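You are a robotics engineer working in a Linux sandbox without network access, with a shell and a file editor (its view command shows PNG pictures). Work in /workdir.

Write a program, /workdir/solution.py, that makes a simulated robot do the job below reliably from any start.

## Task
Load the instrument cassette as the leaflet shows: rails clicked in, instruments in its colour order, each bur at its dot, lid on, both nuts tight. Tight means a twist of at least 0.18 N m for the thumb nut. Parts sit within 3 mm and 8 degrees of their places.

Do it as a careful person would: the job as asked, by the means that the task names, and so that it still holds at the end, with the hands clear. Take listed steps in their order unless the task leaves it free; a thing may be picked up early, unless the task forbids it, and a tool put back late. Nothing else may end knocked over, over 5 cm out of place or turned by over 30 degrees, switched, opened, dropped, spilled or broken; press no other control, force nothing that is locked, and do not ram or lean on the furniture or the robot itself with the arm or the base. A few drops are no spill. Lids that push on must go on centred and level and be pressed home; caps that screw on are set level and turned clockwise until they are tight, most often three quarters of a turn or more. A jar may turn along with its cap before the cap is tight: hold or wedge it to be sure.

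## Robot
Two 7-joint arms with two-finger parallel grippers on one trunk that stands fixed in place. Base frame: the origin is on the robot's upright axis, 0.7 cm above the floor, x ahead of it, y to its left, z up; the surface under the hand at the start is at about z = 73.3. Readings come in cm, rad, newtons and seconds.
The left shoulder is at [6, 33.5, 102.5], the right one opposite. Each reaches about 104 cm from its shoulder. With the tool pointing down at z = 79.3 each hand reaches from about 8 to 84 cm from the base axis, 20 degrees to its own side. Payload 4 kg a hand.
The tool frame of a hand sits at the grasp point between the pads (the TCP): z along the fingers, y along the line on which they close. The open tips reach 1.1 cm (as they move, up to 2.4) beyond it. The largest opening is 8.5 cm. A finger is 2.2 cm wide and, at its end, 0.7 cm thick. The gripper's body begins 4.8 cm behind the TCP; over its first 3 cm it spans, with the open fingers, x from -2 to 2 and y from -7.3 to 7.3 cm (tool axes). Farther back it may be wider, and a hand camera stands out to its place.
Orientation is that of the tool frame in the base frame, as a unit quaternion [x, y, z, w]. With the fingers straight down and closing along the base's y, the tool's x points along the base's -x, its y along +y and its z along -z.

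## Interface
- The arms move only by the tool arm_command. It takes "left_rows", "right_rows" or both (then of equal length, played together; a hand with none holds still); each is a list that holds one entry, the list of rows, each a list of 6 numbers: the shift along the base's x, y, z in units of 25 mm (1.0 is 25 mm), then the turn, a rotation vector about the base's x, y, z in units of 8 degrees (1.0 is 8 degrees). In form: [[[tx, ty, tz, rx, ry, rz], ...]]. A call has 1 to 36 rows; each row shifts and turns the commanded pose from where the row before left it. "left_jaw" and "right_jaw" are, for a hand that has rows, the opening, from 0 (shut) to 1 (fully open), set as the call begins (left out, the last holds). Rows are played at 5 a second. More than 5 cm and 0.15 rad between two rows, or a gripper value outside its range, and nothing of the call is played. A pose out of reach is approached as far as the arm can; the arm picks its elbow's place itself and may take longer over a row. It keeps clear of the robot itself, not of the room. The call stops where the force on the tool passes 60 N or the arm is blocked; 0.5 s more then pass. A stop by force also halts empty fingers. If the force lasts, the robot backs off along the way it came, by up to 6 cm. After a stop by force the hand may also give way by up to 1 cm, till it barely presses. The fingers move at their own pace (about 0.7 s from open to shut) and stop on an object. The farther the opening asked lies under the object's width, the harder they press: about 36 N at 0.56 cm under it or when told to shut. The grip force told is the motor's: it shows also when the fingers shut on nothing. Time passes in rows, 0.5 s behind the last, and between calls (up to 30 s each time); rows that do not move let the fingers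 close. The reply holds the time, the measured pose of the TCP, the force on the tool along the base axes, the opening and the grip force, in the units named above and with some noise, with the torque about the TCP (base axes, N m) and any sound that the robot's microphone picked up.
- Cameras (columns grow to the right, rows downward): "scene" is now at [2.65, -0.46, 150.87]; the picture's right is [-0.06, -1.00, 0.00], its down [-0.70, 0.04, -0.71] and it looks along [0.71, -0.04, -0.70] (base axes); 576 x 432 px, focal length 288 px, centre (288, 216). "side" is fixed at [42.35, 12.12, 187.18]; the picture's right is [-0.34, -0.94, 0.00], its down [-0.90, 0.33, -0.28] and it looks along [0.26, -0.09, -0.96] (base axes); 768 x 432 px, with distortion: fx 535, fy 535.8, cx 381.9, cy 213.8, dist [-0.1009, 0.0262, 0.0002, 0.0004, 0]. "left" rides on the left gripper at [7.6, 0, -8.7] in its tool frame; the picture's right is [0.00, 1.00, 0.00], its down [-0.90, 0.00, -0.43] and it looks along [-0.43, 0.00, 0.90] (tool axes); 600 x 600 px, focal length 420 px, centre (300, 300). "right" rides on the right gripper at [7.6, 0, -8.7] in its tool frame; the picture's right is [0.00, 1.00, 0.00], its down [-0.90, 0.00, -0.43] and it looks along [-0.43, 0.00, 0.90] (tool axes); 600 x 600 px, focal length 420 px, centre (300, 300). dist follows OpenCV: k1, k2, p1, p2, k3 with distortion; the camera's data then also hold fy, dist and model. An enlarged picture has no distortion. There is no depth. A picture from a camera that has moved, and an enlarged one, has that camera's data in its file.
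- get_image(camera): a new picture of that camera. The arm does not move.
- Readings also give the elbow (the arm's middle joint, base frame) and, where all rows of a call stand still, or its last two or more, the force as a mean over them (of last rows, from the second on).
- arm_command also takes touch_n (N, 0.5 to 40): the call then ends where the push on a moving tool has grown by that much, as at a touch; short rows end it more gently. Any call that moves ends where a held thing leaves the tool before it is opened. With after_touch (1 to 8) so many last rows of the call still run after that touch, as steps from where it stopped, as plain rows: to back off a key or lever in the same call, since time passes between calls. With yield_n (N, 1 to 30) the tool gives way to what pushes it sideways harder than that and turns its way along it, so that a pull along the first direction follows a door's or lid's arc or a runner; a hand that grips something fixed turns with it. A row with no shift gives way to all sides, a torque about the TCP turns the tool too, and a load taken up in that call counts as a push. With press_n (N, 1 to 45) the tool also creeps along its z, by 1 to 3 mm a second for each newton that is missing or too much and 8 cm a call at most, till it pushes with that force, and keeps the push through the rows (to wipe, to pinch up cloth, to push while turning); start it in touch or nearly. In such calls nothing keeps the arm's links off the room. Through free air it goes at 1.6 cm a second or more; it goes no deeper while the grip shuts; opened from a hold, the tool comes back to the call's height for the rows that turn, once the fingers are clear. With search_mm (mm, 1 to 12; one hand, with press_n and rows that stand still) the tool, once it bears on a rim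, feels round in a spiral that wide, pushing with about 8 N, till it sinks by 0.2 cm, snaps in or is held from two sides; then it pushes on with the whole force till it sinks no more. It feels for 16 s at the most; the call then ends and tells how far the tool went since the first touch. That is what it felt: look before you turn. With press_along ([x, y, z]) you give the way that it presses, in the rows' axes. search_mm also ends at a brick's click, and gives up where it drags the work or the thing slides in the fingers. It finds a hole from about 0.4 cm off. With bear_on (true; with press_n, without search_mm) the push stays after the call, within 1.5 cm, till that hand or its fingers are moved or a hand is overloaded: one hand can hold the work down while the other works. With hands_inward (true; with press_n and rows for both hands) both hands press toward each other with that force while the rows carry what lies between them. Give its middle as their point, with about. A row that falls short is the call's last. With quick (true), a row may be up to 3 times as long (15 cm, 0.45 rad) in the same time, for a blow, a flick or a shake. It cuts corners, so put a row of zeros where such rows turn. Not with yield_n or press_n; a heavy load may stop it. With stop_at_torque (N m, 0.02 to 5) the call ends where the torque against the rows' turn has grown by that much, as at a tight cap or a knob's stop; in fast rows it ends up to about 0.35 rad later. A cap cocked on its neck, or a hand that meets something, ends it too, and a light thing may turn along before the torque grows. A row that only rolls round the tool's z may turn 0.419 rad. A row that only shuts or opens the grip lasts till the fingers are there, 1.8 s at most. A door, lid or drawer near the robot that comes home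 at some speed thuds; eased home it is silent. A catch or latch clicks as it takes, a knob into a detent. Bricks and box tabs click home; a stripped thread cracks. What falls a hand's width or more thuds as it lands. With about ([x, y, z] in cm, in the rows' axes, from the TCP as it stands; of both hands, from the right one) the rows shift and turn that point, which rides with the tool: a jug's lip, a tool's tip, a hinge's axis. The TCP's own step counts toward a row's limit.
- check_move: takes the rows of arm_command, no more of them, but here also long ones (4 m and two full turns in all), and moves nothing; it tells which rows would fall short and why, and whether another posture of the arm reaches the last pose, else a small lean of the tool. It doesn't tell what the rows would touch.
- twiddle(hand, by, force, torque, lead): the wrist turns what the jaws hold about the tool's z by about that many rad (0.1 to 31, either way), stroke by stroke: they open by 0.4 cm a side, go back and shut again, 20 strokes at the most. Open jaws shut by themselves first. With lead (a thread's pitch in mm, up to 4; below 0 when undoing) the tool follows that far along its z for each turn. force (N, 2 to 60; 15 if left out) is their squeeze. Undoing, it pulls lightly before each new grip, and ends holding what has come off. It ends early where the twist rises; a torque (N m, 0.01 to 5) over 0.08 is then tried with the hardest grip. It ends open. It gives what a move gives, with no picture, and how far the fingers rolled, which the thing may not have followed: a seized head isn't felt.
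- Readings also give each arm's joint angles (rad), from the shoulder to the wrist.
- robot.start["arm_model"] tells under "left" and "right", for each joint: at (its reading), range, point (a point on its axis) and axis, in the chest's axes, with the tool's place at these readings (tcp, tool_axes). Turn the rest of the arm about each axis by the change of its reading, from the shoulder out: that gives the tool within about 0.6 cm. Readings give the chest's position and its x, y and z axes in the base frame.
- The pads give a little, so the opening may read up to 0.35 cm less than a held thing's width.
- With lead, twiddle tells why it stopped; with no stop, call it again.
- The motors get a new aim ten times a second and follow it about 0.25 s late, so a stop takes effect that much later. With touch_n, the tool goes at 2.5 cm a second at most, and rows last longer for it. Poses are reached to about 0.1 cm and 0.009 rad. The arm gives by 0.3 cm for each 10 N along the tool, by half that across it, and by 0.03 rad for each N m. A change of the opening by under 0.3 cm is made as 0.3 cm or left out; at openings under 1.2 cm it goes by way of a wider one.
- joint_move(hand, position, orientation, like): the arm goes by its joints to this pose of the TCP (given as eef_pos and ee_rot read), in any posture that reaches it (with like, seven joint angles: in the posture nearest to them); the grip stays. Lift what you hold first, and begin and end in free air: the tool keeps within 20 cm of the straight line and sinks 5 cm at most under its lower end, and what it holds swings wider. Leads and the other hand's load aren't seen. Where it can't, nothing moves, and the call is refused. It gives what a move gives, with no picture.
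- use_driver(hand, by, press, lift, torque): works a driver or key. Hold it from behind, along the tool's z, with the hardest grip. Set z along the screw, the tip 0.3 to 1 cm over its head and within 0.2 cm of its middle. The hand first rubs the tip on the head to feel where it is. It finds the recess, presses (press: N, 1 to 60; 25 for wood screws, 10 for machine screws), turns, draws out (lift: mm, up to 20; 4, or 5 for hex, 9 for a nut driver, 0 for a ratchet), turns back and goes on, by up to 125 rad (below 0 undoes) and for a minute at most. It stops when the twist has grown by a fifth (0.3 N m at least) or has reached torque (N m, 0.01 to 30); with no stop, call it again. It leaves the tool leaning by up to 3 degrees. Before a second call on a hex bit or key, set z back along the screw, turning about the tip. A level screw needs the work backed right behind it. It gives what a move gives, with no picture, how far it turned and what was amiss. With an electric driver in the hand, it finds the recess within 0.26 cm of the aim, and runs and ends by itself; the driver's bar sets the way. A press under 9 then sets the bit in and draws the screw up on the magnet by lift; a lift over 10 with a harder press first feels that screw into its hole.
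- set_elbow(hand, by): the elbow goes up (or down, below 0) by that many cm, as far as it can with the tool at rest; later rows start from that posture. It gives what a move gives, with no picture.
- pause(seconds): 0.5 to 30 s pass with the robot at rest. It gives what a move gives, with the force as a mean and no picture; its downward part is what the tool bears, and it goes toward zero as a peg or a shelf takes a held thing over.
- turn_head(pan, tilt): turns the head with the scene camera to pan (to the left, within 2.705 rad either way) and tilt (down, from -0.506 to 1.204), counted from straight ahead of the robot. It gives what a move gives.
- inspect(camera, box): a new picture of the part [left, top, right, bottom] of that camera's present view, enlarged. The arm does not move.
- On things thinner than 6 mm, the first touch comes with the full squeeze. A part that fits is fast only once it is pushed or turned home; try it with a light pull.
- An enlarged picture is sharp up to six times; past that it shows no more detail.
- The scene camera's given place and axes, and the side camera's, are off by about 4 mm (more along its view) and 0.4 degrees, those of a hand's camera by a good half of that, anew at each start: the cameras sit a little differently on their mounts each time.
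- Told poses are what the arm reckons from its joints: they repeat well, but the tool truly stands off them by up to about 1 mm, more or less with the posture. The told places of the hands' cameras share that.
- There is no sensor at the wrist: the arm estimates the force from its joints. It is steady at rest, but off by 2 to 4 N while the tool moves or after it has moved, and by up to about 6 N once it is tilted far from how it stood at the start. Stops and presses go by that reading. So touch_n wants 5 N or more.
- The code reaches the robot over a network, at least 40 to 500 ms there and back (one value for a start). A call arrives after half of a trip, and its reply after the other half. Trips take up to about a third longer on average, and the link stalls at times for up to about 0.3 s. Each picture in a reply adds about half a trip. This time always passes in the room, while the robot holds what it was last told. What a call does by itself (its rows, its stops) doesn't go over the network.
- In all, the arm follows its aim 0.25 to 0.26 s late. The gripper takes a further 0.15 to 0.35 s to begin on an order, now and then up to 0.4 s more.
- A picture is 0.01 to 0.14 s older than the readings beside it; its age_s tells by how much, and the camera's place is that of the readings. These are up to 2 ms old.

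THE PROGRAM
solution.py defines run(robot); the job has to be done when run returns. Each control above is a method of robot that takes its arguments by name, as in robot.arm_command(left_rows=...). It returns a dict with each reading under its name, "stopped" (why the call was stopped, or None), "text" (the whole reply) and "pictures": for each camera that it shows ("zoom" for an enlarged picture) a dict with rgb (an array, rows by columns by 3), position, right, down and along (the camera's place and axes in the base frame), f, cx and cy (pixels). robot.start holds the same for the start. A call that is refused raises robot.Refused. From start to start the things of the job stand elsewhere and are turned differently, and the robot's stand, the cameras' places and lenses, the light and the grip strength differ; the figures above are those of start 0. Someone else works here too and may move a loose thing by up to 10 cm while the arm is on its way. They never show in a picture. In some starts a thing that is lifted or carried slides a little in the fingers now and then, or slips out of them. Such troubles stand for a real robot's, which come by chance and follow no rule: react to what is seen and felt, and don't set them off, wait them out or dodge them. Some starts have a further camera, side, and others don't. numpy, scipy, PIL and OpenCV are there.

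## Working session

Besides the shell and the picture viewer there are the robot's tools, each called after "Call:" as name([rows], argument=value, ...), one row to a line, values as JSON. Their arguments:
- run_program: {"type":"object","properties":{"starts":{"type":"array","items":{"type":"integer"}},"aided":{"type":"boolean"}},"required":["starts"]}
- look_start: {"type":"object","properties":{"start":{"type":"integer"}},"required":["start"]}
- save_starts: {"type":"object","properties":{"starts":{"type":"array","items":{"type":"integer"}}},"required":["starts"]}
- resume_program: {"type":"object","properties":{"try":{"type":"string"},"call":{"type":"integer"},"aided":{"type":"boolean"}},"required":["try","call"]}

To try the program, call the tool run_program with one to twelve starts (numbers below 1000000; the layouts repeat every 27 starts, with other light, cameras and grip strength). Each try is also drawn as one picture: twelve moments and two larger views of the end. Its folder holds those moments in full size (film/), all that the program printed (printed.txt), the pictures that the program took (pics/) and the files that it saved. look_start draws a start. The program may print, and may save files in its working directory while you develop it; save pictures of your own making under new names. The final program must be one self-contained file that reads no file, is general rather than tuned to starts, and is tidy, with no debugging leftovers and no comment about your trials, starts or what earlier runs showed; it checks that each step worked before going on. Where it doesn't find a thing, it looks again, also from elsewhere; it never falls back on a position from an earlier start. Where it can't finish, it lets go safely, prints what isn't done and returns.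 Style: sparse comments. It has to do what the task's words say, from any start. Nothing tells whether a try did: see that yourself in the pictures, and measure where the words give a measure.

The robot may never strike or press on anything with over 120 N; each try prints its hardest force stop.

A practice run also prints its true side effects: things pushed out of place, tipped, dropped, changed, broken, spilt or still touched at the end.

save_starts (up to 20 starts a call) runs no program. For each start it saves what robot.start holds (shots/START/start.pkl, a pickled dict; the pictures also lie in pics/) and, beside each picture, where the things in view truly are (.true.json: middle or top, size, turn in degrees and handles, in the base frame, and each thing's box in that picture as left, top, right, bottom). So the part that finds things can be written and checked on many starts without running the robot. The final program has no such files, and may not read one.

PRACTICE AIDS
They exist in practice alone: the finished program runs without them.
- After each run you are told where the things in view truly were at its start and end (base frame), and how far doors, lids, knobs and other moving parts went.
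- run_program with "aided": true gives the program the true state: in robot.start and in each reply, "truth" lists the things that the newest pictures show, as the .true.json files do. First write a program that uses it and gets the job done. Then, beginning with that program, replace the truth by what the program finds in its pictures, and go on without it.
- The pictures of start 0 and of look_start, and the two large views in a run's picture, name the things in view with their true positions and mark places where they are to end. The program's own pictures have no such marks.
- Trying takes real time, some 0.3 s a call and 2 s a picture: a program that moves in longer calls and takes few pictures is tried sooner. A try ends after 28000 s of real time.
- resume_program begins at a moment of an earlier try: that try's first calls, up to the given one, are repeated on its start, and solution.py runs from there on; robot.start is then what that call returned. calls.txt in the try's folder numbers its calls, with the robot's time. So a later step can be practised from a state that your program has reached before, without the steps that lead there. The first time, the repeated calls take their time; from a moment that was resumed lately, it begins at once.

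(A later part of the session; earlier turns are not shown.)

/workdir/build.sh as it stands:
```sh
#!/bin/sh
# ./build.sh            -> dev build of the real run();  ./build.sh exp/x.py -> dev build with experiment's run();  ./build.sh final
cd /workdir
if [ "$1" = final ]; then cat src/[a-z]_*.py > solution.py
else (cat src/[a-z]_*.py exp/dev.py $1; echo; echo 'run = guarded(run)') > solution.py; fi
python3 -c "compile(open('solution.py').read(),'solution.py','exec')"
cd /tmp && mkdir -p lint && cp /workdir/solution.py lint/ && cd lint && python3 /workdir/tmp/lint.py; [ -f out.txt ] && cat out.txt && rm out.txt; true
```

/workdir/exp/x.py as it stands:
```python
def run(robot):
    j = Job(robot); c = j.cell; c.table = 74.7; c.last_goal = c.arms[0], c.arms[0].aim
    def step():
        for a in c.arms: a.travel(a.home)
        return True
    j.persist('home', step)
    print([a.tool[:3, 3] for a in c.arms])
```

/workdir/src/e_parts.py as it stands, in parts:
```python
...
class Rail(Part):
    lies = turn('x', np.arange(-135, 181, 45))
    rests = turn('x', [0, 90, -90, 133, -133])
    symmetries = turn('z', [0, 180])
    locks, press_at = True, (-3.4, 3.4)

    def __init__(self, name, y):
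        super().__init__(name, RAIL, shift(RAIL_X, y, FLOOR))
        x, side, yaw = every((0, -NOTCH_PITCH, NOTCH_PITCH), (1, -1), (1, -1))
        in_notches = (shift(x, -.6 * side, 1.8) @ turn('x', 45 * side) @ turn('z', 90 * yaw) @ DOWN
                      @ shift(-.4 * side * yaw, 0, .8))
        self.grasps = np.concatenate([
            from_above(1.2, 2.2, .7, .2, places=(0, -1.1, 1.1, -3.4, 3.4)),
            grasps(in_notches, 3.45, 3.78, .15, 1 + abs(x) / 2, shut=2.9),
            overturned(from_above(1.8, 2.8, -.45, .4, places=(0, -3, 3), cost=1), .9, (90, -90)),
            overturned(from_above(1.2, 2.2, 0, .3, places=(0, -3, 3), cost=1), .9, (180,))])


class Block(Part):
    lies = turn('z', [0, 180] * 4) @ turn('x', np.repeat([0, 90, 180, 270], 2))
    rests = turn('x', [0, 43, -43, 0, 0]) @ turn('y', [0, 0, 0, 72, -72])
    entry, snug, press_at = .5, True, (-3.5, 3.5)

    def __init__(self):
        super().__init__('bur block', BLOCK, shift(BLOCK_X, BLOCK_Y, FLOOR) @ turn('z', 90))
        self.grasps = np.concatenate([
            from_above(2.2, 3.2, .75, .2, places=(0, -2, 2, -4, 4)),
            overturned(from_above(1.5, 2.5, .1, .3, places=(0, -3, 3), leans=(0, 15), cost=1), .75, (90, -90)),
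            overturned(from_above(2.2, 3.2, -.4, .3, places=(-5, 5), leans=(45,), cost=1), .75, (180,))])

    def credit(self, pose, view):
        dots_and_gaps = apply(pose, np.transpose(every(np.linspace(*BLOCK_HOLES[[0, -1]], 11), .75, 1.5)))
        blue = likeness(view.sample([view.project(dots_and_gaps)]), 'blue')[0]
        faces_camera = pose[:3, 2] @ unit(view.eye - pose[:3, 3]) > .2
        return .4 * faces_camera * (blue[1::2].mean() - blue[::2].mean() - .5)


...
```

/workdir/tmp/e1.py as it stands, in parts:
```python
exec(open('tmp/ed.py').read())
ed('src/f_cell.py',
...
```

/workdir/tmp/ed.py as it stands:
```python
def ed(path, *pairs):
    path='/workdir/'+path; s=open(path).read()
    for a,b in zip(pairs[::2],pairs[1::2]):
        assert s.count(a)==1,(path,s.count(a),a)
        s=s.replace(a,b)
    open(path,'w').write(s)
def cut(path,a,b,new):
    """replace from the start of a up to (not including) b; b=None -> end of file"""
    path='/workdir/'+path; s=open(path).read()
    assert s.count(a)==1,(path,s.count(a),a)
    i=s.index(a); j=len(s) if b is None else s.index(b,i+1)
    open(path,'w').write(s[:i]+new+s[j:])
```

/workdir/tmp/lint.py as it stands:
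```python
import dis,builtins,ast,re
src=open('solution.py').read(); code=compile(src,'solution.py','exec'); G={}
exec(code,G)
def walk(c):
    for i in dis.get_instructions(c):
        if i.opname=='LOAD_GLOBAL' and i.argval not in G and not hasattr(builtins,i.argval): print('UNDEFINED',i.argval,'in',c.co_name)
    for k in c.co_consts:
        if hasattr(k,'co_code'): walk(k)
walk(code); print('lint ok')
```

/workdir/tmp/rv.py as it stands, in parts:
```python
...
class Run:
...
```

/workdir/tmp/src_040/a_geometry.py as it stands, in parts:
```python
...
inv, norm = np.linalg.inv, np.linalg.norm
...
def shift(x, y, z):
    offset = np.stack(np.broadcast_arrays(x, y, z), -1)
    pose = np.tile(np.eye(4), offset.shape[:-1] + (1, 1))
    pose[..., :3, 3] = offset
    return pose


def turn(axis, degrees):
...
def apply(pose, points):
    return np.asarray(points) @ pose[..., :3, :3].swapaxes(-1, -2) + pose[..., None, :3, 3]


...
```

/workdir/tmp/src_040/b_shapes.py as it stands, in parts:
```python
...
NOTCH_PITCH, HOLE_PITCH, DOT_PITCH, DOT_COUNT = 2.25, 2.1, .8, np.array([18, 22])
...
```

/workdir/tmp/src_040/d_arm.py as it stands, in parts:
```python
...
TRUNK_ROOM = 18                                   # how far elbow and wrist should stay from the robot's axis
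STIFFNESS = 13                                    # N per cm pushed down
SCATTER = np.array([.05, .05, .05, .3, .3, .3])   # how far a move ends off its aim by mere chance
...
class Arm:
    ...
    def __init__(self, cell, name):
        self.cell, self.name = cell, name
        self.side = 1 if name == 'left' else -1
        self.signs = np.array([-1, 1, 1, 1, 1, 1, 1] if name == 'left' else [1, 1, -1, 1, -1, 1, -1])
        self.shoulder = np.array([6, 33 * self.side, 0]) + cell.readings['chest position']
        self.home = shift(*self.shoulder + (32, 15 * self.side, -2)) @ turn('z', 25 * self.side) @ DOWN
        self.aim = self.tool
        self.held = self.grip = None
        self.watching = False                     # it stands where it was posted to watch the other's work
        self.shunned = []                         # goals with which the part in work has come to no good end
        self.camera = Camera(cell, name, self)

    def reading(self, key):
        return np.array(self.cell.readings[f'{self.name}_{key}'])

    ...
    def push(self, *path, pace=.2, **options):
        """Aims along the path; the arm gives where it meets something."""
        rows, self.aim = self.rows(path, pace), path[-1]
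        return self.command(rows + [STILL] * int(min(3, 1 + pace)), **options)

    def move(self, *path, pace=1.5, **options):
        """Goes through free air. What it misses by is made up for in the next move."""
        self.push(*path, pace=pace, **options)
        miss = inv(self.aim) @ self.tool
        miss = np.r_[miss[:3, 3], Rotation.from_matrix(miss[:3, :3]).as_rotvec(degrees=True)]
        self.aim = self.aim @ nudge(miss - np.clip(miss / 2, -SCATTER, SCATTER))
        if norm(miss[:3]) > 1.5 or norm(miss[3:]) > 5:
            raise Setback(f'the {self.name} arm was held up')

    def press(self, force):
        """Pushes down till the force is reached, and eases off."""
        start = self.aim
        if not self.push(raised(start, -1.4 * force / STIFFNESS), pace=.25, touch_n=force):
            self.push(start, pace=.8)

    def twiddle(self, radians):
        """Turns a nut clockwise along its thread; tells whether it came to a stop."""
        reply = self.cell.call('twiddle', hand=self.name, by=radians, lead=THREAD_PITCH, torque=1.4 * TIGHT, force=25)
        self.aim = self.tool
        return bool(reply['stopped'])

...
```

```bash
cd /workdir; for d in runs/040_* runs/039_* runs/018_* runs/017_*; do echo -n "$(basename $d): "; awk '/> load (right|left) rail/{r=1} /> load bur block/{exit} r&&/> insert/{printf " I"} r&&/> push_home/{printf " P"} r&&/touch_n=40/{ if(match($0,/stopped in row [0-9]+/)) printf "%s,", substr($0,RSTART+15,RLENGTH-15); else printf "-,"} r&&/snap/&&/#[0-9]+/{printf "*"} END{print ""}' $d/out.txt | cut -c1-200; done
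```

```text
040_start30:  I11, P10,12, P11,12, P11,12, P10,12, P11,*11, I P11,12, P11,13, P11,12, P11,12, I12,*
040_start39:  I12,* I12,*
040_start52:  I11, P13,*12, I12,*
040_start54:  I14,* I14,*
040_start56:  I11,* I10,*
040_start58:  I13,* I12,*
040_start59:  I12, P12,13, P12,13, P12,13, P12,13, P11,12, P12,13, P12,13, P12,13, I14,* I12,*
040_start61:  I12,* I I13,*
040_start62:  I13,* I12,*
040_start64:  I13,* I13,*
040_start65:  I12,* I I11,*
040_start68:  I15,* I12,*
039_start30: 
039_start39: 
039_start52: 
039_start54: 
039_start56: 
039_start58: 
039_start59: 
039_start61: 
039_start62: 
039_start64: 
039_start65: 
039_start68: 
018_start30: 
018_start33:  I11,* I9,*
018_start36:  I12,* I11,*
018_start39:  I12,* I12,*
018_start40:  I11,* I11,*
018_start42:  I13,* I13,*
018_start43:  I11,* I11,*
018_start45:  I11,* I10,*
018_start46:  I13,* I13,*
018_start50:  I13,* I12,*
018_start52:  I12, P18,12,
018_start55:  I12,* I12,*
017_start13:  I14,* I15,*
017_start35:  I13,* I12,*
017_start39:  I13,* I11,*
017_start41:  I15,* I12,*
017_start42:  I13,* I12,*
017_start45:  I11,* I10,* I I I9,* I P7,8, P8,9, P8, P8, P8,9, P8,8, P9,9, P8,9, P9,9, P9,9, I13,*
017_start48:  I13,* I12,*
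017_start49:  I11,* I11,*
017_start50:  I
017_start51:  I13, P12,11, P12,11, P12,11, P12,12, P11,12, P11,13, P11,11, P11,12, I12,* I11,*
017_start52:  I11, I13,* I11, P12,12, P12,11, P13,12, P12,12, P12,13, P11,13, P12, P12,13, P12,13, P11,13, P11,13, I13,*
017_start53:  I12,* I11,*
```

```bash
cd /workdir; cat > solution.py <<'EOF'
import numpy as np
def run(robot):
    S=[0.]*6
    for i in range(20):
        r=robot.arm_command(right_rows=[[[0,0,-(.4 if i==0 else .1),0,0,0],S,S,S]])
        print(i,r['right_eef_pos'],r['right_contact_force'],r.get('heard'),r['stopped'])
        if r.get('heard') or r['stopped'] or r['right_contact_force'][2]>55: break
    robot.arm_command(right_rows=[[[0,0,.4,0,0,0]]*8])
EOF
```

```text
(no output)
```

Call:
resume_program(try="040_start30", call=55, aided=true)

```text
start 30: the program ran to its end; ended at 155 s after 14 calls; force stops 1, the hardest at 60 N; side effects: none; picture: runs/041_start30/film.png
truly, at the start (base frame, cm): instrument cassette middle [57.2, -2.7, 76.2], turned -101.0 degrees; tapered bur middle [75.3, -30.2, 75.1], turned 39.0 degrees; diamond bur middle [72.7, -51.0, 76.9], turned 80.0 degrees; ceramic bur middle [68.1, -47.4, 75.6], turned 91.0 degrees; coarse sanding bur middle [69.9, -34.4, 75.9], turned -173.0 degrees; fine sanding bur middle [69.4, -27.3, 75.8], turned -7.0 degrees; polishing bur middle [68.2, -41.2, 75.7], turned -124.0 degrees; bur block middle [57.1, -48.4, 76.0], turned 9.0 degrees; blunt probe middle [57.9, -35.4, 76.4], turned -90.0 degrees; small curette middle [65.9, -35.4, 76.4], turned -90.0 degrees; groove file middle [49.9, -35.3, 76.4], turned -90.0 degrees; edge lifter middle [61.9, -35.4, 76.4], turned -90.0 degrees; packing spatula middle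 [53.9, -35.3, 76.4], turned -90.0 degrees; cassette lid middle [69.3, 28.1, 77.8], turned -89.0 degrees; silicone rail middle [53.2, 31.3, 76.1], turned 1.0 degrees; silicone rail middle [56.3, 33.7, 75.8], turned -6.0 degrees
truly, at the end (base frame, cm): instrument cassette middle [57.2, -2.8, 76.2], turned -101.0 degrees; diamond bur middle [72.7, -51.0, 76.9], turned 80.0 degrees; ceramic bur middle [68.1, -47.4, 75.6], turned 91.0 degrees; coarse sanding bur middle [69.9, -34.4, 75.9], turned -173.0 degrees; fine sanding bur middle [69.4, -27.3, 75.8], turned -7.0 degrees; polishing bur middle [68.2, -41.2, 75.7], turned -124.0 degrees; bur block middle [57.1, -48.4, 76.0], turned 9.0 degrees; blunt probe middle [57.9, -35.4, 76.4], turned -90.0 degrees; small curette middle [65.9, -35.4, 76.4], turned -90.0 degrees; groove file middle [49.9, -35.3, 76.4], turned -90.0 degrees; edge lifter middle [61.9, -35.4, 76.4], turned -90.0 degrees; packing spatula middle [53.9, -35.3, 76.4], turned -90.0 degrees; cassette lid middle [69.3, 28.1, 77.8], turned -89.0 degrees; silicone rail middle [53.2, 31.4, 76.1], turned 1.0 degrees; silicone rail middle [54.8, -6.4, 76.0], turned -101.0 degrees; thumb nut middle [53.4, 17.9, 77.2], turned -179.0 degrees
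0 [51.61, -5.7, 79.19] [1.9, -1.4, 2.2] None None
1 [51.62, -5.69, 79.19] [0.7, -2.2, 6.8] None None
2 [51.62, -5.68, 79.18] [-0.5, -2.9, 10.3] None None
3 [51.63, -5.68, 79.18] [-2.4, -4.1, 15.9] None None
4 [51.63, -5.68, 79.18] [-3.5, -4.9, 19.4] None None
5 [51.63, -5.68, 79.18] [-4.7, -5.6, 23.0] None None
6 [51.63, -5.68, 79.17] [-6.4, -6.6, 28.3] None None
7 [51.63, -5.68, 79.17] [-7.2, -7.2, 31.8] None None
8 [51.63, -5.68, 79.16] [-8.9, -8.3, 37.2] None None
9 [51.63, -5.68, 79.16] [-10.0, -8.9, 40.7] None None
10 [51.63, -5.67, 79.16] [-11.5, -10.1, 45.9] None None
11 [51.63, -5.67, 79.16] [-12.8, -10.7, 49.6] None None
12 [51.78, -5.64, 79.2] [0.0, -1.4, 3.9] None stopped in row 3 (right hand): the force on the tool passed its limit at 60 N (the readings are from after the stop); the commanded pose is now the measured one
```

```bash
cd /workdir; cat > solution.py <<'EOF'
import numpy as np
def run(robot):
    S=[0.]*6; F0=np.array(robot.start['right_contact_force']); d=np.zeros(3); print(F0)
    for i in range(20):
        r=robot.arm_command(right_rows=[[[d[0],d[1],-(.4 if i==0 else .1),0,0,0],S,S,S]])
        d=(np.array(r['right_contact_force'])-F0)/20/2.5
        print(i,r['right_eef_pos'],r['right_contact_force'],r['right_ft_torque'],r.get('heard'),r['stopped'])
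        if r.get('heard') or r['stopped'] or r['right_contact_force'][2]>50: break
    robot.arm_command(right_rows=[[[0,0,.4,0,0,0]]*8])
EOF
```

```text
(no output)
```

Call:
resume_program(try="040_start30", call=55, aided=true)

```text
start 30: the program ran to its end; ended at 157 s after 15 calls; force stops 0; side effects: none; picture: runs/042_start30/film.png
truly, at the start (base frame, cm): instrument cassette middle [57.2, -2.7, 76.2], turned -101.0 degrees; tapered bur middle [75.3, -30.2, 75.1], turned 39.0 degrees; diamond bur middle [72.7, -51.0, 76.9], turned 80.0 degrees; ceramic bur middle [68.1, -47.4, 75.6], turned 91.0 degrees; coarse sanding bur middle [69.9, -34.4, 75.9], turned -173.0 degrees; fine sanding bur middle [69.4, -27.3, 75.8], turned -7.0 degrees; polishing bur middle [68.2, -41.2, 75.7], turned -124.0 degrees; bur block middle [57.1, -48.4, 76.0], turned 9.0 degrees; blunt probe middle [57.9, -35.4, 76.4], turned -90.0 degrees; small curette middle [65.9, -35.4, 76.4], turned -90.0 degrees; groove file middle [49.9, -35.3, 76.4], turned -90.0 degrees; edge lifter middle [61.9, -35.4, 76.4], turned -90.0 degrees; packing spatula middle [53.9, -35.3, 76.4], turned -90.0 degrees; cassette lid middle [69.3, 28.1, 77.8], turned -89.0 degrees; silicone rail middle [53.2, 31.3, 76.1], turned 1.0 degrees; silicone rail middle [56.3, 33.7, 75.8], turned -6.0 degrees
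truly, at the end (base frame, cm): instrument cassette middle [57.2, -2.8, 76.2], turned -101.0 degrees; diamond bur middle [72.7, -51.0, 76.9], turned 80.0 degrees; ceramic bur middle [68.1, -47.4, 75.6], turned 91.0 degrees; coarse sanding bur middle [69.9, -34.4, 75.9], turned -173.0 degrees; fine sanding bur middle [69.4, -27.3, 75.8], turned -7.0 degrees; polishing bur middle [68.2, -41.2, 75.7], turned -124.0 degrees; bur block middle [57.1, -48.4, 76.0], turned 9.0 degrees; blunt probe middle [57.9, -35.4, 76.4], turned -90.0 degrees; small curette middle [65.9, -35.4, 76.4], turned -90.0 degrees; groove file middle [49.9, -35.3, 76.4], turned -90.0 degrees; edge lifter middle [61.9, -35.4, 76.4], turned -90.0 degrees; packing spatula middle [53.9, -35.3, 76.4], turned -90.0 degrees; cassette lid middle [69.3, 28.1, 77.8], turned -89.0 degrees; silicone rail middle [53.2, 31.4, 76.1], turned 1.0 degrees; silicone rail middle [54.8, -6.4, 75.8], turned -101.0 degrees; thumb nut middle [53.4, 17.9, 77.2], turned -179.0 degrees
[ 1.3 -1.8 -0.5]
0 [51.61, -5.7, 79.19] [1.9, -1.4, 2.2] [0.14, 0.31, 0.07] None None
1 [51.62, -5.69, 79.19] [0.7, -2.2, 6.8] [0.13, 0.32, 0.08] None None
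2 [51.62, -5.68, 79.18] [-0.5, -2.9, 10.3] [0.08, 0.31, 0.1] None None
3 [51.62, -5.69, 79.18] [-0.9, -2.9, 14.9] [0.09, 0.31, 0.09] None None
4 [51.61, -5.69, 79.17] [-0.5, -3.4, 17.8] [0.06, 0.3, 0.1] None None
5 [51.61, -5.7, 79.17] [0.3, -2.7, 20.4] [0.08, 0.3, 0.1] None None
6 [51.6, -5.7, 79.17] [0.1, -3.4, 25.3] [0.05, 0.31, 0.13] None None
7 [51.59, -5.71, 79.16] [-0.5, -2.8, 28.5] [0.06, 0.35, 0.1] None None
8 [51.59, -5.71, 79.16] [-1.3, -2.3, 33.1] [0.04, 0.24, 0.07] None None
9 [51.58, -5.71, 79.16] [-0.9, -2.7, 36.2] [0.0, 0.26, 0.12] None None
10 [51.57, -5.72, 79.16] [-0.6, -2.5, 40.6] [0.02, 0.3, 0.12] None None
11 [51.56, -5.72, 79.16] [-0.2, -2.8, 43.8] [0.01, 0.26, 0.11] None None
12 [51.56, -5.72, 79.15] [-0.2, -3.9, 48.5] [0.0, 0.29, 0.14] None None
13 [51.54, -5.74, 79.12] [-1.0, -3.5, 51.9] [0.08, 0.35, 0.11] snap None
```

```bash
cd /workdir; sed -i 's|^    for i in range(20):|    robot.arm_command(right_rows=[[[.982*2.275/5,-.191*2.275/5,0,0,0,0]]*2+[S]])\n    for i in range(20):|' solution.py
```

```text
(no output)
```

Call:
resume_program(try="040_start30", call=55, aided=true)

```text
start 30: the program ran to its end; ended at 147 s after 9 calls; force stops 0; side effects: none; picture: runs/043_start30/film.png
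truly, at the start (base frame, cm): instrument cassette middle [57.2, -2.7, 76.2], turned -101.0 degrees; tapered bur middle [75.3, -30.2, 75.1], turned 39.0 degrees; diamond bur middle [72.7, -51.0, 76.9], turned 80.0 degrees; ceramic bur middle [68.1, -47.4, 75.6], turned 91.0 degrees; coarse sanding bur middle [69.9, -34.4, 75.9], turned -173.0 degrees; fine sanding bur middle [69.4, -27.3, 75.8], turned -7.0 degrees; polishing bur middle [68.2, -41.2, 75.7], turned -124.0 degrees; bur block middle [57.1, -48.4, 76.0], turned 9.0 degrees; blunt probe middle [57.9, -35.4, 76.4], turned -90.0 degrees; small curette middle [65.9, -35.4, 76.4], turned -90.0 degrees; groove file middle [49.9, -35.3, 76.4], turned -90.0 degrees; edge lifter middle [61.9, -35.4, 76.4], turned -90.0 degrees; packing spatula middle [53.9, -35.3, 76.4], turned -90.0 degrees; cassette lid middle [69.3, 28.1, 77.8], turned -89.0 degrees; silicone rail middle [53.2, 31.3, 76.1], turned 1.0 degrees; silicone rail middle [56.3, 33.7, 75.8], turned -6.0 degrees
truly, at the end (base frame, cm): instrument cassette middle [57.2, -2.8, 76.2], turned -101.0 degrees; diamond bur middle [72.7, -51.0, 76.9], turned 80.0 degrees; ceramic bur middle [68.1, -47.4, 75.6], turned 91.0 degrees; coarse sanding bur middle [69.9, -34.4, 75.9], turned -173.0 degrees; fine sanding bur middle [69.4, -27.3, 75.8], turned -7.0 degrees; polishing bur middle [68.2, -41.2, 75.7], turned -124.0 degrees; bur block middle [57.1, -48.4, 76.0], turned 9.0 degrees; blunt probe middle [57.9, -35.4, 76.4], turned -90.0 degrees; small curette middle [65.9, -35.4, 76.4], turned -90.0 degrees; groove file middle [49.9, -35.3, 76.4], turned -90.0 degrees; edge lifter middle [61.9, -35.4, 76.4], turned -90.0 degrees; packing spatula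 middle [53.9, -35.3, 76.4], turned -90.0 degrees; cassette lid middle [69.3, 28.1, 77.8], turned -89.0 degrees; silicone rail middle [53.2, 31.4, 76.1], turned 1.0 degrees; silicone rail middle [54.8, -6.4, 75.8], turned -101.0 degrees; thumb nut middle [53.4, 17.9, 77.2], turned -179.0 degrees
[ 1.3 -1.8 -0.5]
0 [53.84, -6.08, 79.23] [0.2, -3.4, 2.1] [0.41, 0.15, 0.06] None None
1 [53.79, -6.11, 79.21] [0.2, -2.5, 3.8] [0.41, 0.1, 0.08] None None
2 [53.8, -6.1, 79.2] [-0.9, -3.2, 9.0] [0.35, 0.12, 0.11] None None
3 [53.8, -6.1, 79.2] [-0.4, -2.1, 11.9] [0.3, 0.14, 0.07] None None
4 [53.79, -6.1, 79.2] [0.0, -2.4, 14.8] [0.3, 0.14, 0.07] None None
5 [53.81, -6.12, 79.21] [0.0, -3.1, 19.2] [0.25, 0.16, 0.08] None None
6 [53.77, -6.14, 79.14] [-0.2, -1.4, 21.1] [0.18, 0.29, 0.07] snap None
```

```bash
cd /workdir; grep -n "STIFFNESS\|press_at" src/*.py; cat > /tmp/e.py <<'EOF'
exec(open('tmp/ed.py').read())
cut('src/d_arm.py', '    def press(self, force):', '    def twiddle(', '''    def press(self, force):
        """Pushes down till the force is reached or it clicks, and eases off. It yields sideways so as to push straight."""
        felt = np.zeros(3)
        for _ in range(force // 5):
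            self.push(shift(*felt[:2] / STIFFNESS, -.5) @ self.aim, pace=.3)
            felt = self.reading('contact_force') - self.idle_force
            if felt[2] > force or self.cell.fast:
                break
        self.push(self.tool, pace=1)

''')
ed('src/d_arm.py', 'STIFFNESS = 13                                    # N per cm pushed down', 'STIFFNESS = 25                                    # N per cm by which the tool is held off its aim sideways',
'''        self.held = self.grip = None
''', '''        self.held = self.grip = None
        self.idle_force = np.zeros(3)             # what was last read in free air
''',
'''        self.push(*path, pace=pace, **options)
        miss =''', '''        self.push(*path, pace=pace, **options)
        self.idle_force = self.reading('contact_force')
        miss =''')
ed('src/e_parts.py', 'locks, press_at = True, (-3.4, 3.4)', 'locks, press_at = True, (-NOTCH_PITCH / 2, NOTCH_PITCH / 2)',
'entry, snug, press_at = .5, True, (-3.5, 3.5)', 'entry, snug = .5, True')
EOF
python3 /tmp/e.py; ./build.sh; grep -c "push_home bur block" runs/040_*/out.txt runs/018_*/out.txt | tr '\n' ' '; echo; grep -h "> push_home" runs/040_*/out.txt | awk '{print $4}' | sort | uniq -c;  tmp/lg.sh 040_start59 20 75 175 60
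```

```text
src/d_arm.py:10:STIFFNESS = 13                                    # N per cm pushed down
src/d_arm.py:221:        if not self.push(raised(start, -1.4 * force / STIFFNESS), pace=.25, touch_n=force):
src/e_parts.py:69:    press_at = (0,)                               # where along its length it is pushed
src/e_parts.py:94:    locks, press_at = True, (-3.4, 3.4)
src/e_parts.py:111:    entry, snug, press_at = .5, True, (-3.5, 3.5)
src/h_job.py:179:        for x in part.press_at:
lint ok
runs/040_start30/out.txt:0 runs/040_start39/out.txt:0 runs/040_start52/out.txt:0 runs/040_start54/out.txt:0 runs/040_start56/out.txt:0 runs/040_start58/out.txt:0 runs/040_start59/out.txt:0 runs/040_start61/out.txt:0 runs/040_start62/out.txt:0 runs/040_start64/out.txt:0 runs/040_start65/out.txt:0 runs/040_start68/out.txt:0 runs/018_start30/out.txt:0 runs/018_start33/out.txt:0 runs/018_start36/out.txt:0 runs/018_start39/out.txt:0 runs/018_start40/out.txt:4 runs/018_start42/out.txt:0 runs/018_start43/out.txt:0 runs/018_start45/out.txt:0 runs/018_start46/out.txt:0 runs/018_start50/out.txt:0 runs/018_start52/out.txt:0 runs/018_start55/out.txt:0 
      1 instrument
     18 rail
 #22 46s l rows=9 jaw=1.00 [57.84 36.6 87.75] F [ 0.1 3.4 -0.3] w 8.51 0.0
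 > offset right rail
 < offset [38.82,0.57,78.25] 0.0s
 #24 48s l rows=6 [68.76 35.06 87.73] F [2.4 0.7 0.4] w 8.51 0.1
 > offset right rail
 < offset [38.80,0.36,77.83] 0.0s
 < examine True 9.2s
 > offset right rail
 < offset [38.86,0.32,77.81] 0.0s
 > best
 < best Plan(left c0.0 w1.2 g<0.00 0.00 3.10 |180.0 0.0 0.0> t<63.02 35.27 78.25 |-179.1 0.0 82.1> to<59.83 -3.46 77.94 |180.0 0.0 -20.1>) 0.1s
 > post_watcher left right rail
 #26 54s r rows=18 jaw=1.00 [38.09 -2.47 95.53] F [ 2.5 2.4 -0.8] w 8.51 0.1
 > take right rail
 #27 57s l rows=16 jaw=0.41 [63.05 35.33 80.79] F [3.2 1.1 0.5] w 3.52 0.1
 #29 59s l rows=5 jaw=0.26 [63.01 35.24 79.72] F [2.4 2.8 1.2] w 2.2 0.1
 #30 61s l rows=7 touch_n=8 [63.03 35.24 78.06] F [ 2.9 1.7 -0.2] w 2.2 0.0
 #31 63s l rows=3 jaw=0.00 [63.03 35.25 78.08] F [ 2.3 2.5 -0.4] w 1.17 38.0
 #32 65s l rows=6 [63.08 35.24 79.68] F [ 1.6 3.2 -0.1] w 1.17 37.8
 > insert right rail
 grid307 V17 <62.82 -0.32 74.40 |-0.1 0.0 -20.2> d<0.04 -0.02 0.06 |-0.1 0.0 -0.1>
 #34 70s l rows=21 [59.8 -3.44 79.18] F [1.9 1.3 0.3] w 1.21 37.8 rel -0.02 0.00 1.40 |-0.2 -0.2 -0.0
 > measure_grip left
 grid308 V18 <62.78 -0.32 74.34 |-0.0 0.0 -20.2> d<0.01 -0.03 -0.01 |-0.0 0.0 -0.1>
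 grid309 V20 <62.84 -0.33 74.39 |-0.1 -0.0 -20.2> d<0.05 0.01 0.05 |-0.1 -0.0 0.0>
 #39 71s l rows=3 [59.8 -3.47 78.82] F [2.1 2.6 0.4] w 1.21 37.6 rel 0.01 -0.01 0.96 |-0.2 0.2 0.3
 #40 72s l rows=3 [59.81 -3.47 78.53] F [ 3.2 1.9 -0.6] w 1.21 38.6 rel 0.03 0.02 0.67 |0.3 -0.1 -0.3
 #41 75s l rows=8 [59.79 -3.48 77.92] F [1.1 4.5 2.7] w 1.21 37.7 rel 0.02 -0.01 0.06 |-0.1 -0.2 0.2
 #42 76s l rows=2 [59.79 -3.48 77.92] F [0.6 4.7 4.4] w 1.21 37.8 rel 0.02 -0.02 0.06 |-0.2 -0.2 0.2
 #43 79s l rows=19 touch_n=40 [59.8 -3.49 77.91] F [1.2 4.7 2.6] w 1.21 37.4 rel 0.03 -0.02 0.05 |-0.1 -0.2 0.2 STOP 12 (left hand): TOUCH
 #44 80s l rows=3 jaw=0.19 [59.79 -3.49 77.82] F [2. 2.3 1.5] w 1.61 0.1
 #45 82s l rows=6 [59.75 -3.47 79.89] F [3.7 0.7 1.1] w 1.61 0.0
 #46 84s l rows=6 [59.74 -3.47 84.74] F [ 2.8 1.7 -0.3] w 1.61 0.0
 > secure right rail left
 > check right rail left
 grid311 V22 <62.78 -0.31 74.34 |-0.0 0.0 -20.2> d<-0.01 0.00 0.01 |-0.0 0.0 0.0>
 grid312 V24 <62.83 -0.33 74.39 |-0.1 -0.0 -20.2> d<0.06 0.00 0.05 |-0.1 -0.0 -0.0>
 > offset right rail
 < offset [0.04,0.12,2.42] 0.0s
 < check 0.12 3.3s
 > push_home right rail left
 #51 86s l rows=5 jaw=0.00 [56.59 -2.22 80.06] F [1.2 0.2 0.8] w 0.0 29.3
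 #52 88s l rows=6 [56.63 -2.22 79.11] F [ 0.2 3.6 10.7] w 0.0 28.9
 #53 91s l rows=19 touch_n=40 [56.67 -2.2 79.12] F [1.2 3.3 4.1] w 0.0 29.1 STOP 12 (left hand): TOUCH
 #54 93s l rows=6 [56.62 -2.21 84.63] F [ 2.8 1.4 -0.5] w 0.0 28.8
 #55 94s l rows=6 jaw=0.00 [62.95 -4.51 80.07] F [1.5 2.1 1.5] w 0.0 29.2
 #56 96s l rows=6 [63. -4.53 79.11] F [-1.2 4.2 9.4] w 0.0 28.7
 #57 100s l rows=19 touch_n=40 [63.13 -4.56 79.11] F [1.9 3.8 7.4] w 0.0 28.8 STOP 13 (left hand): TOUCH
 #58 101s l rows=6 [63.01 -4.5 84.64] F [ 0.9 1.9 -0.6] w 0.0 28.9
 > check right rail left
 grid315 V26 <62.74 -0.33 74.36 |-0.1 0.1 -20.2> d<-0.03 -0.03 0.02 |-0.1 0.1 0.0>
 grid316 V28 <62.83 -0.33 74.39 |-0.1 -0.0 -20.2> d<0.09 0.03 0.03 |-0.1 -0.0 -0.0>
 > offset right rail
 < offset [0.07,0.12,2.14] 0.0s
 < check 0.12 3.6s
 > push_home right rail left
 #63 104s l rows=6 jaw=0.00 [56.43 -2.23 79.79] F [2.7 2.7 1. ] w 0.0 29.0
 #64 106s l rows=6 [56.46 -2.26 79.1 ] F [-0.2 5.6 10.7] w 0.0 28.7
 #65 108s l rows=19 touch_n=40 [56.51 -2.24 79.08] F [-1.3 4. 6.9] w 0.0 29.2 STOP 12 (left hand): TOUCH
 #66 110s l rows=6 [56.58 -2.35 84.73] F [ 0.9 2.1 -0.8] w 0.0 29.1
```

```bash
cd /workdir; cat > tmp/rs.py <<'EOF'
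exec(open('tmp/rv.py').read())
R=Run(sys.argv[1]); last=None
for l in R.calls:
    if l[0]>int(sys.argv[3]): break
    T=l[4].get('truth') or []
    c=[t for t in T if t['name']=='instrument cassette']
    if not c: continue
    C=shift(*c[0]['centre'])@turn('z',c[0]['yaw']+90)
    s=str([(apply(inv(C),[t['centre']])[0].round(2).tolist(),round(t['yaw']-c[0]['yaw'],1),t['tilt']) for t in T if sys.argv[2] in t['name'] and norm(np.array(t['centre'])-c[0]['centre'])<14])
    if s!=last: print(l[0],s); last=s
EOF
python3 tmp/rs.py 040_start59 rail 220 | head -20; python3 tmp/rs.py 017_start51 rail 220 | head; python3 tmp/rs.py 017_start52 rail 300 | head -20; grep -n "snap\|pop" runs/040_start59/out.txt | cut -c1-140 | head
```

```text
3 []
35 [([-1.76, -3.94, 0.9], 0.0, 1)]
47 [([-1.76, -3.94, -0.3], 0.0, 0)]
71 [([-1.72, -4.03, -0.3], 0.0, 0)]
111 [([-1.76, -3.94, -0.3], 0.0, 0)]
151 [([-1.79, -3.85, 1.3], 0.0, 1)]
153 [([-1.82, -4.07, 0.3], 0.0, 2)]
165 [([-1.72, -4.03, -0.4], 0.0, 0)]
182 [([-1.69, 4.07, 0.8], 180.0, 3), ([-1.72, -4.03, -0.4], 0.0, 0)]
194 [([-1.69, 4.07, -0.4], 180.0, 0), ([-1.76, -3.94, -0.4], 0.0, 0)]
3 []
33 [([-1.69, -3.99, 0.9], 180.0, 1)]
46 [([-1.69, -3.99, -0.3], 180.0, 0)]
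88 [([-1.79, -4.0, -0.3], 180.0, 0)]
103 [([-1.69, -3.99, -0.3], 180.0, 0)]
168 [([-1.69, -3.99, 1.3], 180.0, 0)]
170 [([-1.79, -4.0, 1.2], 180.0, 2)]
183 [([-1.79, -4.0, -0.4], 180.0, 0)]
214 [([-1.71, 3.92, 0.8], 180.0, 2), ([-1.79, -4.0, -0.4], 180.0, 0)]
3 []
34 [([-1.73, -4.06, 0.9], 0.0, 2)]
35 [([-1.73, -4.06, 1.0], 0.0, 2)]
46 [([-1.51, -4.51, 0.0], 0.0, 3)]
64 [([-1.49, -4.41, 1.6], 0.0, 3)]
66 [([-1.62, -3.98, 0.9], 0.0, 1)]
79 [([-1.71, -3.96, -0.4], 0.0, 0)]
96 [([-1.71, -3.96, -0.4], 0.0, 0), ([-1.74, 3.96, 1.0], 0.0, 1)]
109 [([-1.62, -3.98, -0.4], 0.0, 0), ([-1.62, 4.04, -0.3], 0.0, 0)]
123 [([-1.62, -3.98, -0.4], 0.0, 0), ([-1.64, 3.94, -0.3], 0.0, 0)]
208 [([-1.62, -3.98, -0.4], 0.0, 0), ([-1.62, 4.04, -0.3], 0.0, 0)]
227 [([-1.62, -3.98, -0.4], 0.0, 0), ([-1.64, 3.94, -0.3], 0.0, 0)]
255 [([-1.71, -3.96, -0.4], 0.0, 0), ([-1.74, 3.96, -0.3], 0.0, 0)]
277 [([-1.71, -3.96, -0.4], 0.0, 0), ([-1.72, 4.06, 1.3], 0.0, 1)]
279 [([-1.71, -3.96, -0.4], 0.0, 0), ([-1.62, 4.04, 0.9], 0.0, 1)]
292 [([-1.62, -3.98, -0.4], 0.0, 0), ([-1.64, 3.94, -0.4], 0.0, 0)]
578:     #161 265s r rows=19 touch_n=40 [60.04 -3.57 77.74] F [-1.3  0.3  0.5] w 1.21 38.4 rel 0.17 0.03 -0.70 |-0.3 -0.6 0.1 heard: snap st
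656:     #190 305s l rows=19 touch_n=40 [63.26  5.89 77.52] F [0.2 5.4 1.2] w 3.43 25.5 rel -0.01 0.08 -0.02 |-0.8 -0.0 -0.2 heard: snap sto
```

```bash
cd /workdir; cat > solution.py <<'EOF'
import numpy as np
def run(robot):
    S=[0.]*6
    for step in (2.275,2.25,-1.125):
        r=robot.arm_command(left_rows=[[[.94*step/5,-.341*step/5,0,0,0,0]]*2+[S]]); p0=np.array(r['left_eef_pos'])
        F0=np.array(r['left_contact_force']); d=np.zeros(3); print(F0); tot=np.zeros(3)
        for i in range(20):
            row=[d[0],d[1],-(.5 if i==0 else .2)]; tot+=row
            r=robot.arm_command(left_rows=[[row+[0,0,0],S,S,S]])
            d=(np.array(r['left_contact_force'])-F0)/25/2.5
            print(i,r['left_eef_pos'],r['left_contact_force'],r.get('heard'),r['stopped'])
            if r.get('heard') or r['stopped'] or r['left_contact_force'][2]>46: break
        robot.arm_command(left_rows=[[[*(-tot/8),0,0,0]]*8])
        if r.get('heard'): break
EOF
```

```text
(no output)
```

Call:
resume_program(try="040_start59", call=51, aided=true)

```text
start 59: the program ran to its end; ended at 96 s after 7 calls; force stops 0; side effects: none; picture: runs/044_start59/film.png
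truly, at the start (base frame, cm): instrument cassette middle [62.8, -0.3, 76.2], turned -110.0 degrees; tapered bur middle [71.9, -27.4, 75.7], turned 169.0 degrees; diamond bur middle [72.2, -44.5, 76.9], turned -100.0 degrees; ceramic bur middle [74.7, -39.9, 75.5], turned 8.0 degrees; coarse sanding bur middle [71.3, -32.2, 75.8], turned 48.0 degrees; fine sanding bur middle [71.9, -23.1, 75.7], turned -36.0 degrees; polishing bur middle [71.7, -36.7, 75.7], turned -25.0 degrees; bur block middle [58.1, -41.9, 75.9], turned -10.0 degrees; blunt probe middle [60.5, -28.3, 76.4], turned -100.0 degrees; small curette middle [68.4, -29.6, 76.4], turned -100.0 degrees; groove file middle [52.6, -27.0, 76.4], turned -100.0 degrees; edge lifter middle [64.4, -29.0, 76.4], turned -100.0 degrees; packing spatula middle [56.5, -27.6, 76.4], turned -100.0 degrees; cassette lid middle [73.6, 30.3, 77.7], turned -98.0 degrees; silicone rail middle [52.4, 34.2, 75.5], turned 172.0 degrees; silicone rail middle [63.0, 35.3, 76.1], turned -8.0 degrees
truly, at the end (base frame, cm): instrument cassette middle [62.8, -0.3, 76.2], turned -110.0 degrees; tapered bur middle [71.9, -27.4, 75.7], turned 169.0 degrees; diamond bur middle [72.2, -44.5, 76.9], turned -100.0 degrees; coarse sanding bur middle [71.3, -32.2, 75.8], turned 48.0 degrees; fine sanding bur middle [71.9, -23.1, 75.7], turned -36.0 degrees; polishing bur middle [71.7, -36.7, 75.7], turned -25.0 degrees; bur block middle [58.1, -41.9, 75.9], turned -10.0 degrees; blunt probe middle [60.5, -28.3, 76.4], turned -100.0 degrees; small curette middle [68.4, -29.6, 76.4], turned -100.0 degrees; groove file middle [52.6, -27.0, 76.4], turned -100.0 degrees; edge lifter middle [64.4, -29.0, 76.4], turned -100.0 degrees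; packing spatula middle [56.5, -27.6, 76.4], turned -100.0 degrees; cassette lid middle [73.6, 30.3, 77.7], turned -98.0 degrees; silicone rail middle [52.4, 34.2, 75.5], turned 172.0 degrees; silicone rail middle [59.8, -3.4, 75.8], turned -110.0 degrees; thumb nut middle [56.4, 22.6, 77.2], turned 172.0 degrees
[1.6 2.2 0.7]
0 [58.82, -2.98, 79.17] [0.7, 3.6, 5.4] None None
1 [58.82, -2.97, 79.16] [-1.1, 4.3, 10.8] None None
2 [58.81, -2.99, 79.14] [-2.7, 5.8, 17.6] None None
3 [58.81, -2.94, 79.13] [-0.3, 4.6, 23.8] None None
4 [58.79, -2.95, 79.04] [-1.2, 4.4, 28.8] snap None
```

```bash
cd /workdir; ./build.sh; cat tmp/sum.py | head -30
```

```text
lint ok
# one line per start: per part: seconds, events
import sys,re,glob
for d in sorted(glob.glob(f'/workdir/runs/{sys.argv[1]}*'),key=lambda d:int(d.split('start')[1])):
    out=[];cur=None;t=0;t0=0;ev=[]
    def flush():
        if cur: out.append(f"{cur}:{t-t0}[{' '.join(ev)}]")
    last=''
    for l in open(d+'/out.txt'):
        m=re.match(r' *#(\d+) (\d+)s',l)
        if m: t=int(m[2]); n=m[1]
        m=re.match(r' *> load (.*)',l)
        if m:
            w=m[1].split(); nm=w[0][:3]+(w[1][0].upper() if len(w)>1 else '')
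            if nm!=cur: flush();cur=nm;t0=t;ev=[]
        m=re.search(r'heard: (\w+)',l)
        if m: ev.append({'snap':'*'}.get(m[1],m[1]))
        m=re.match(r' *< check (\S+)',l)
        if m: ev.append(m[1].replace('0.','.'))
        m=re.match(r' *< twist (\S+)',l)
        if m: ev.append('tw'+m[1].replace('0.','.'))
        m=re.match(r' *> (put_down|push_home|roll|set_aside|search|tighten)\b',l)
        if m: ev.append(m[1][:4].upper().strip('_'))
        if '!! Setback' in l and '!! Setback' not in last: ev.append(f'!#{n}'+re.sub(r'the |stopped in row.*?: ','',l.split('Setback')[1])[:34].rstrip()+'!')
        if 'Traceback' in l: ev.append('CRASH')
        last=l
    flush(); print('==',d.split('/')[-1],t,' '.join(out))
```

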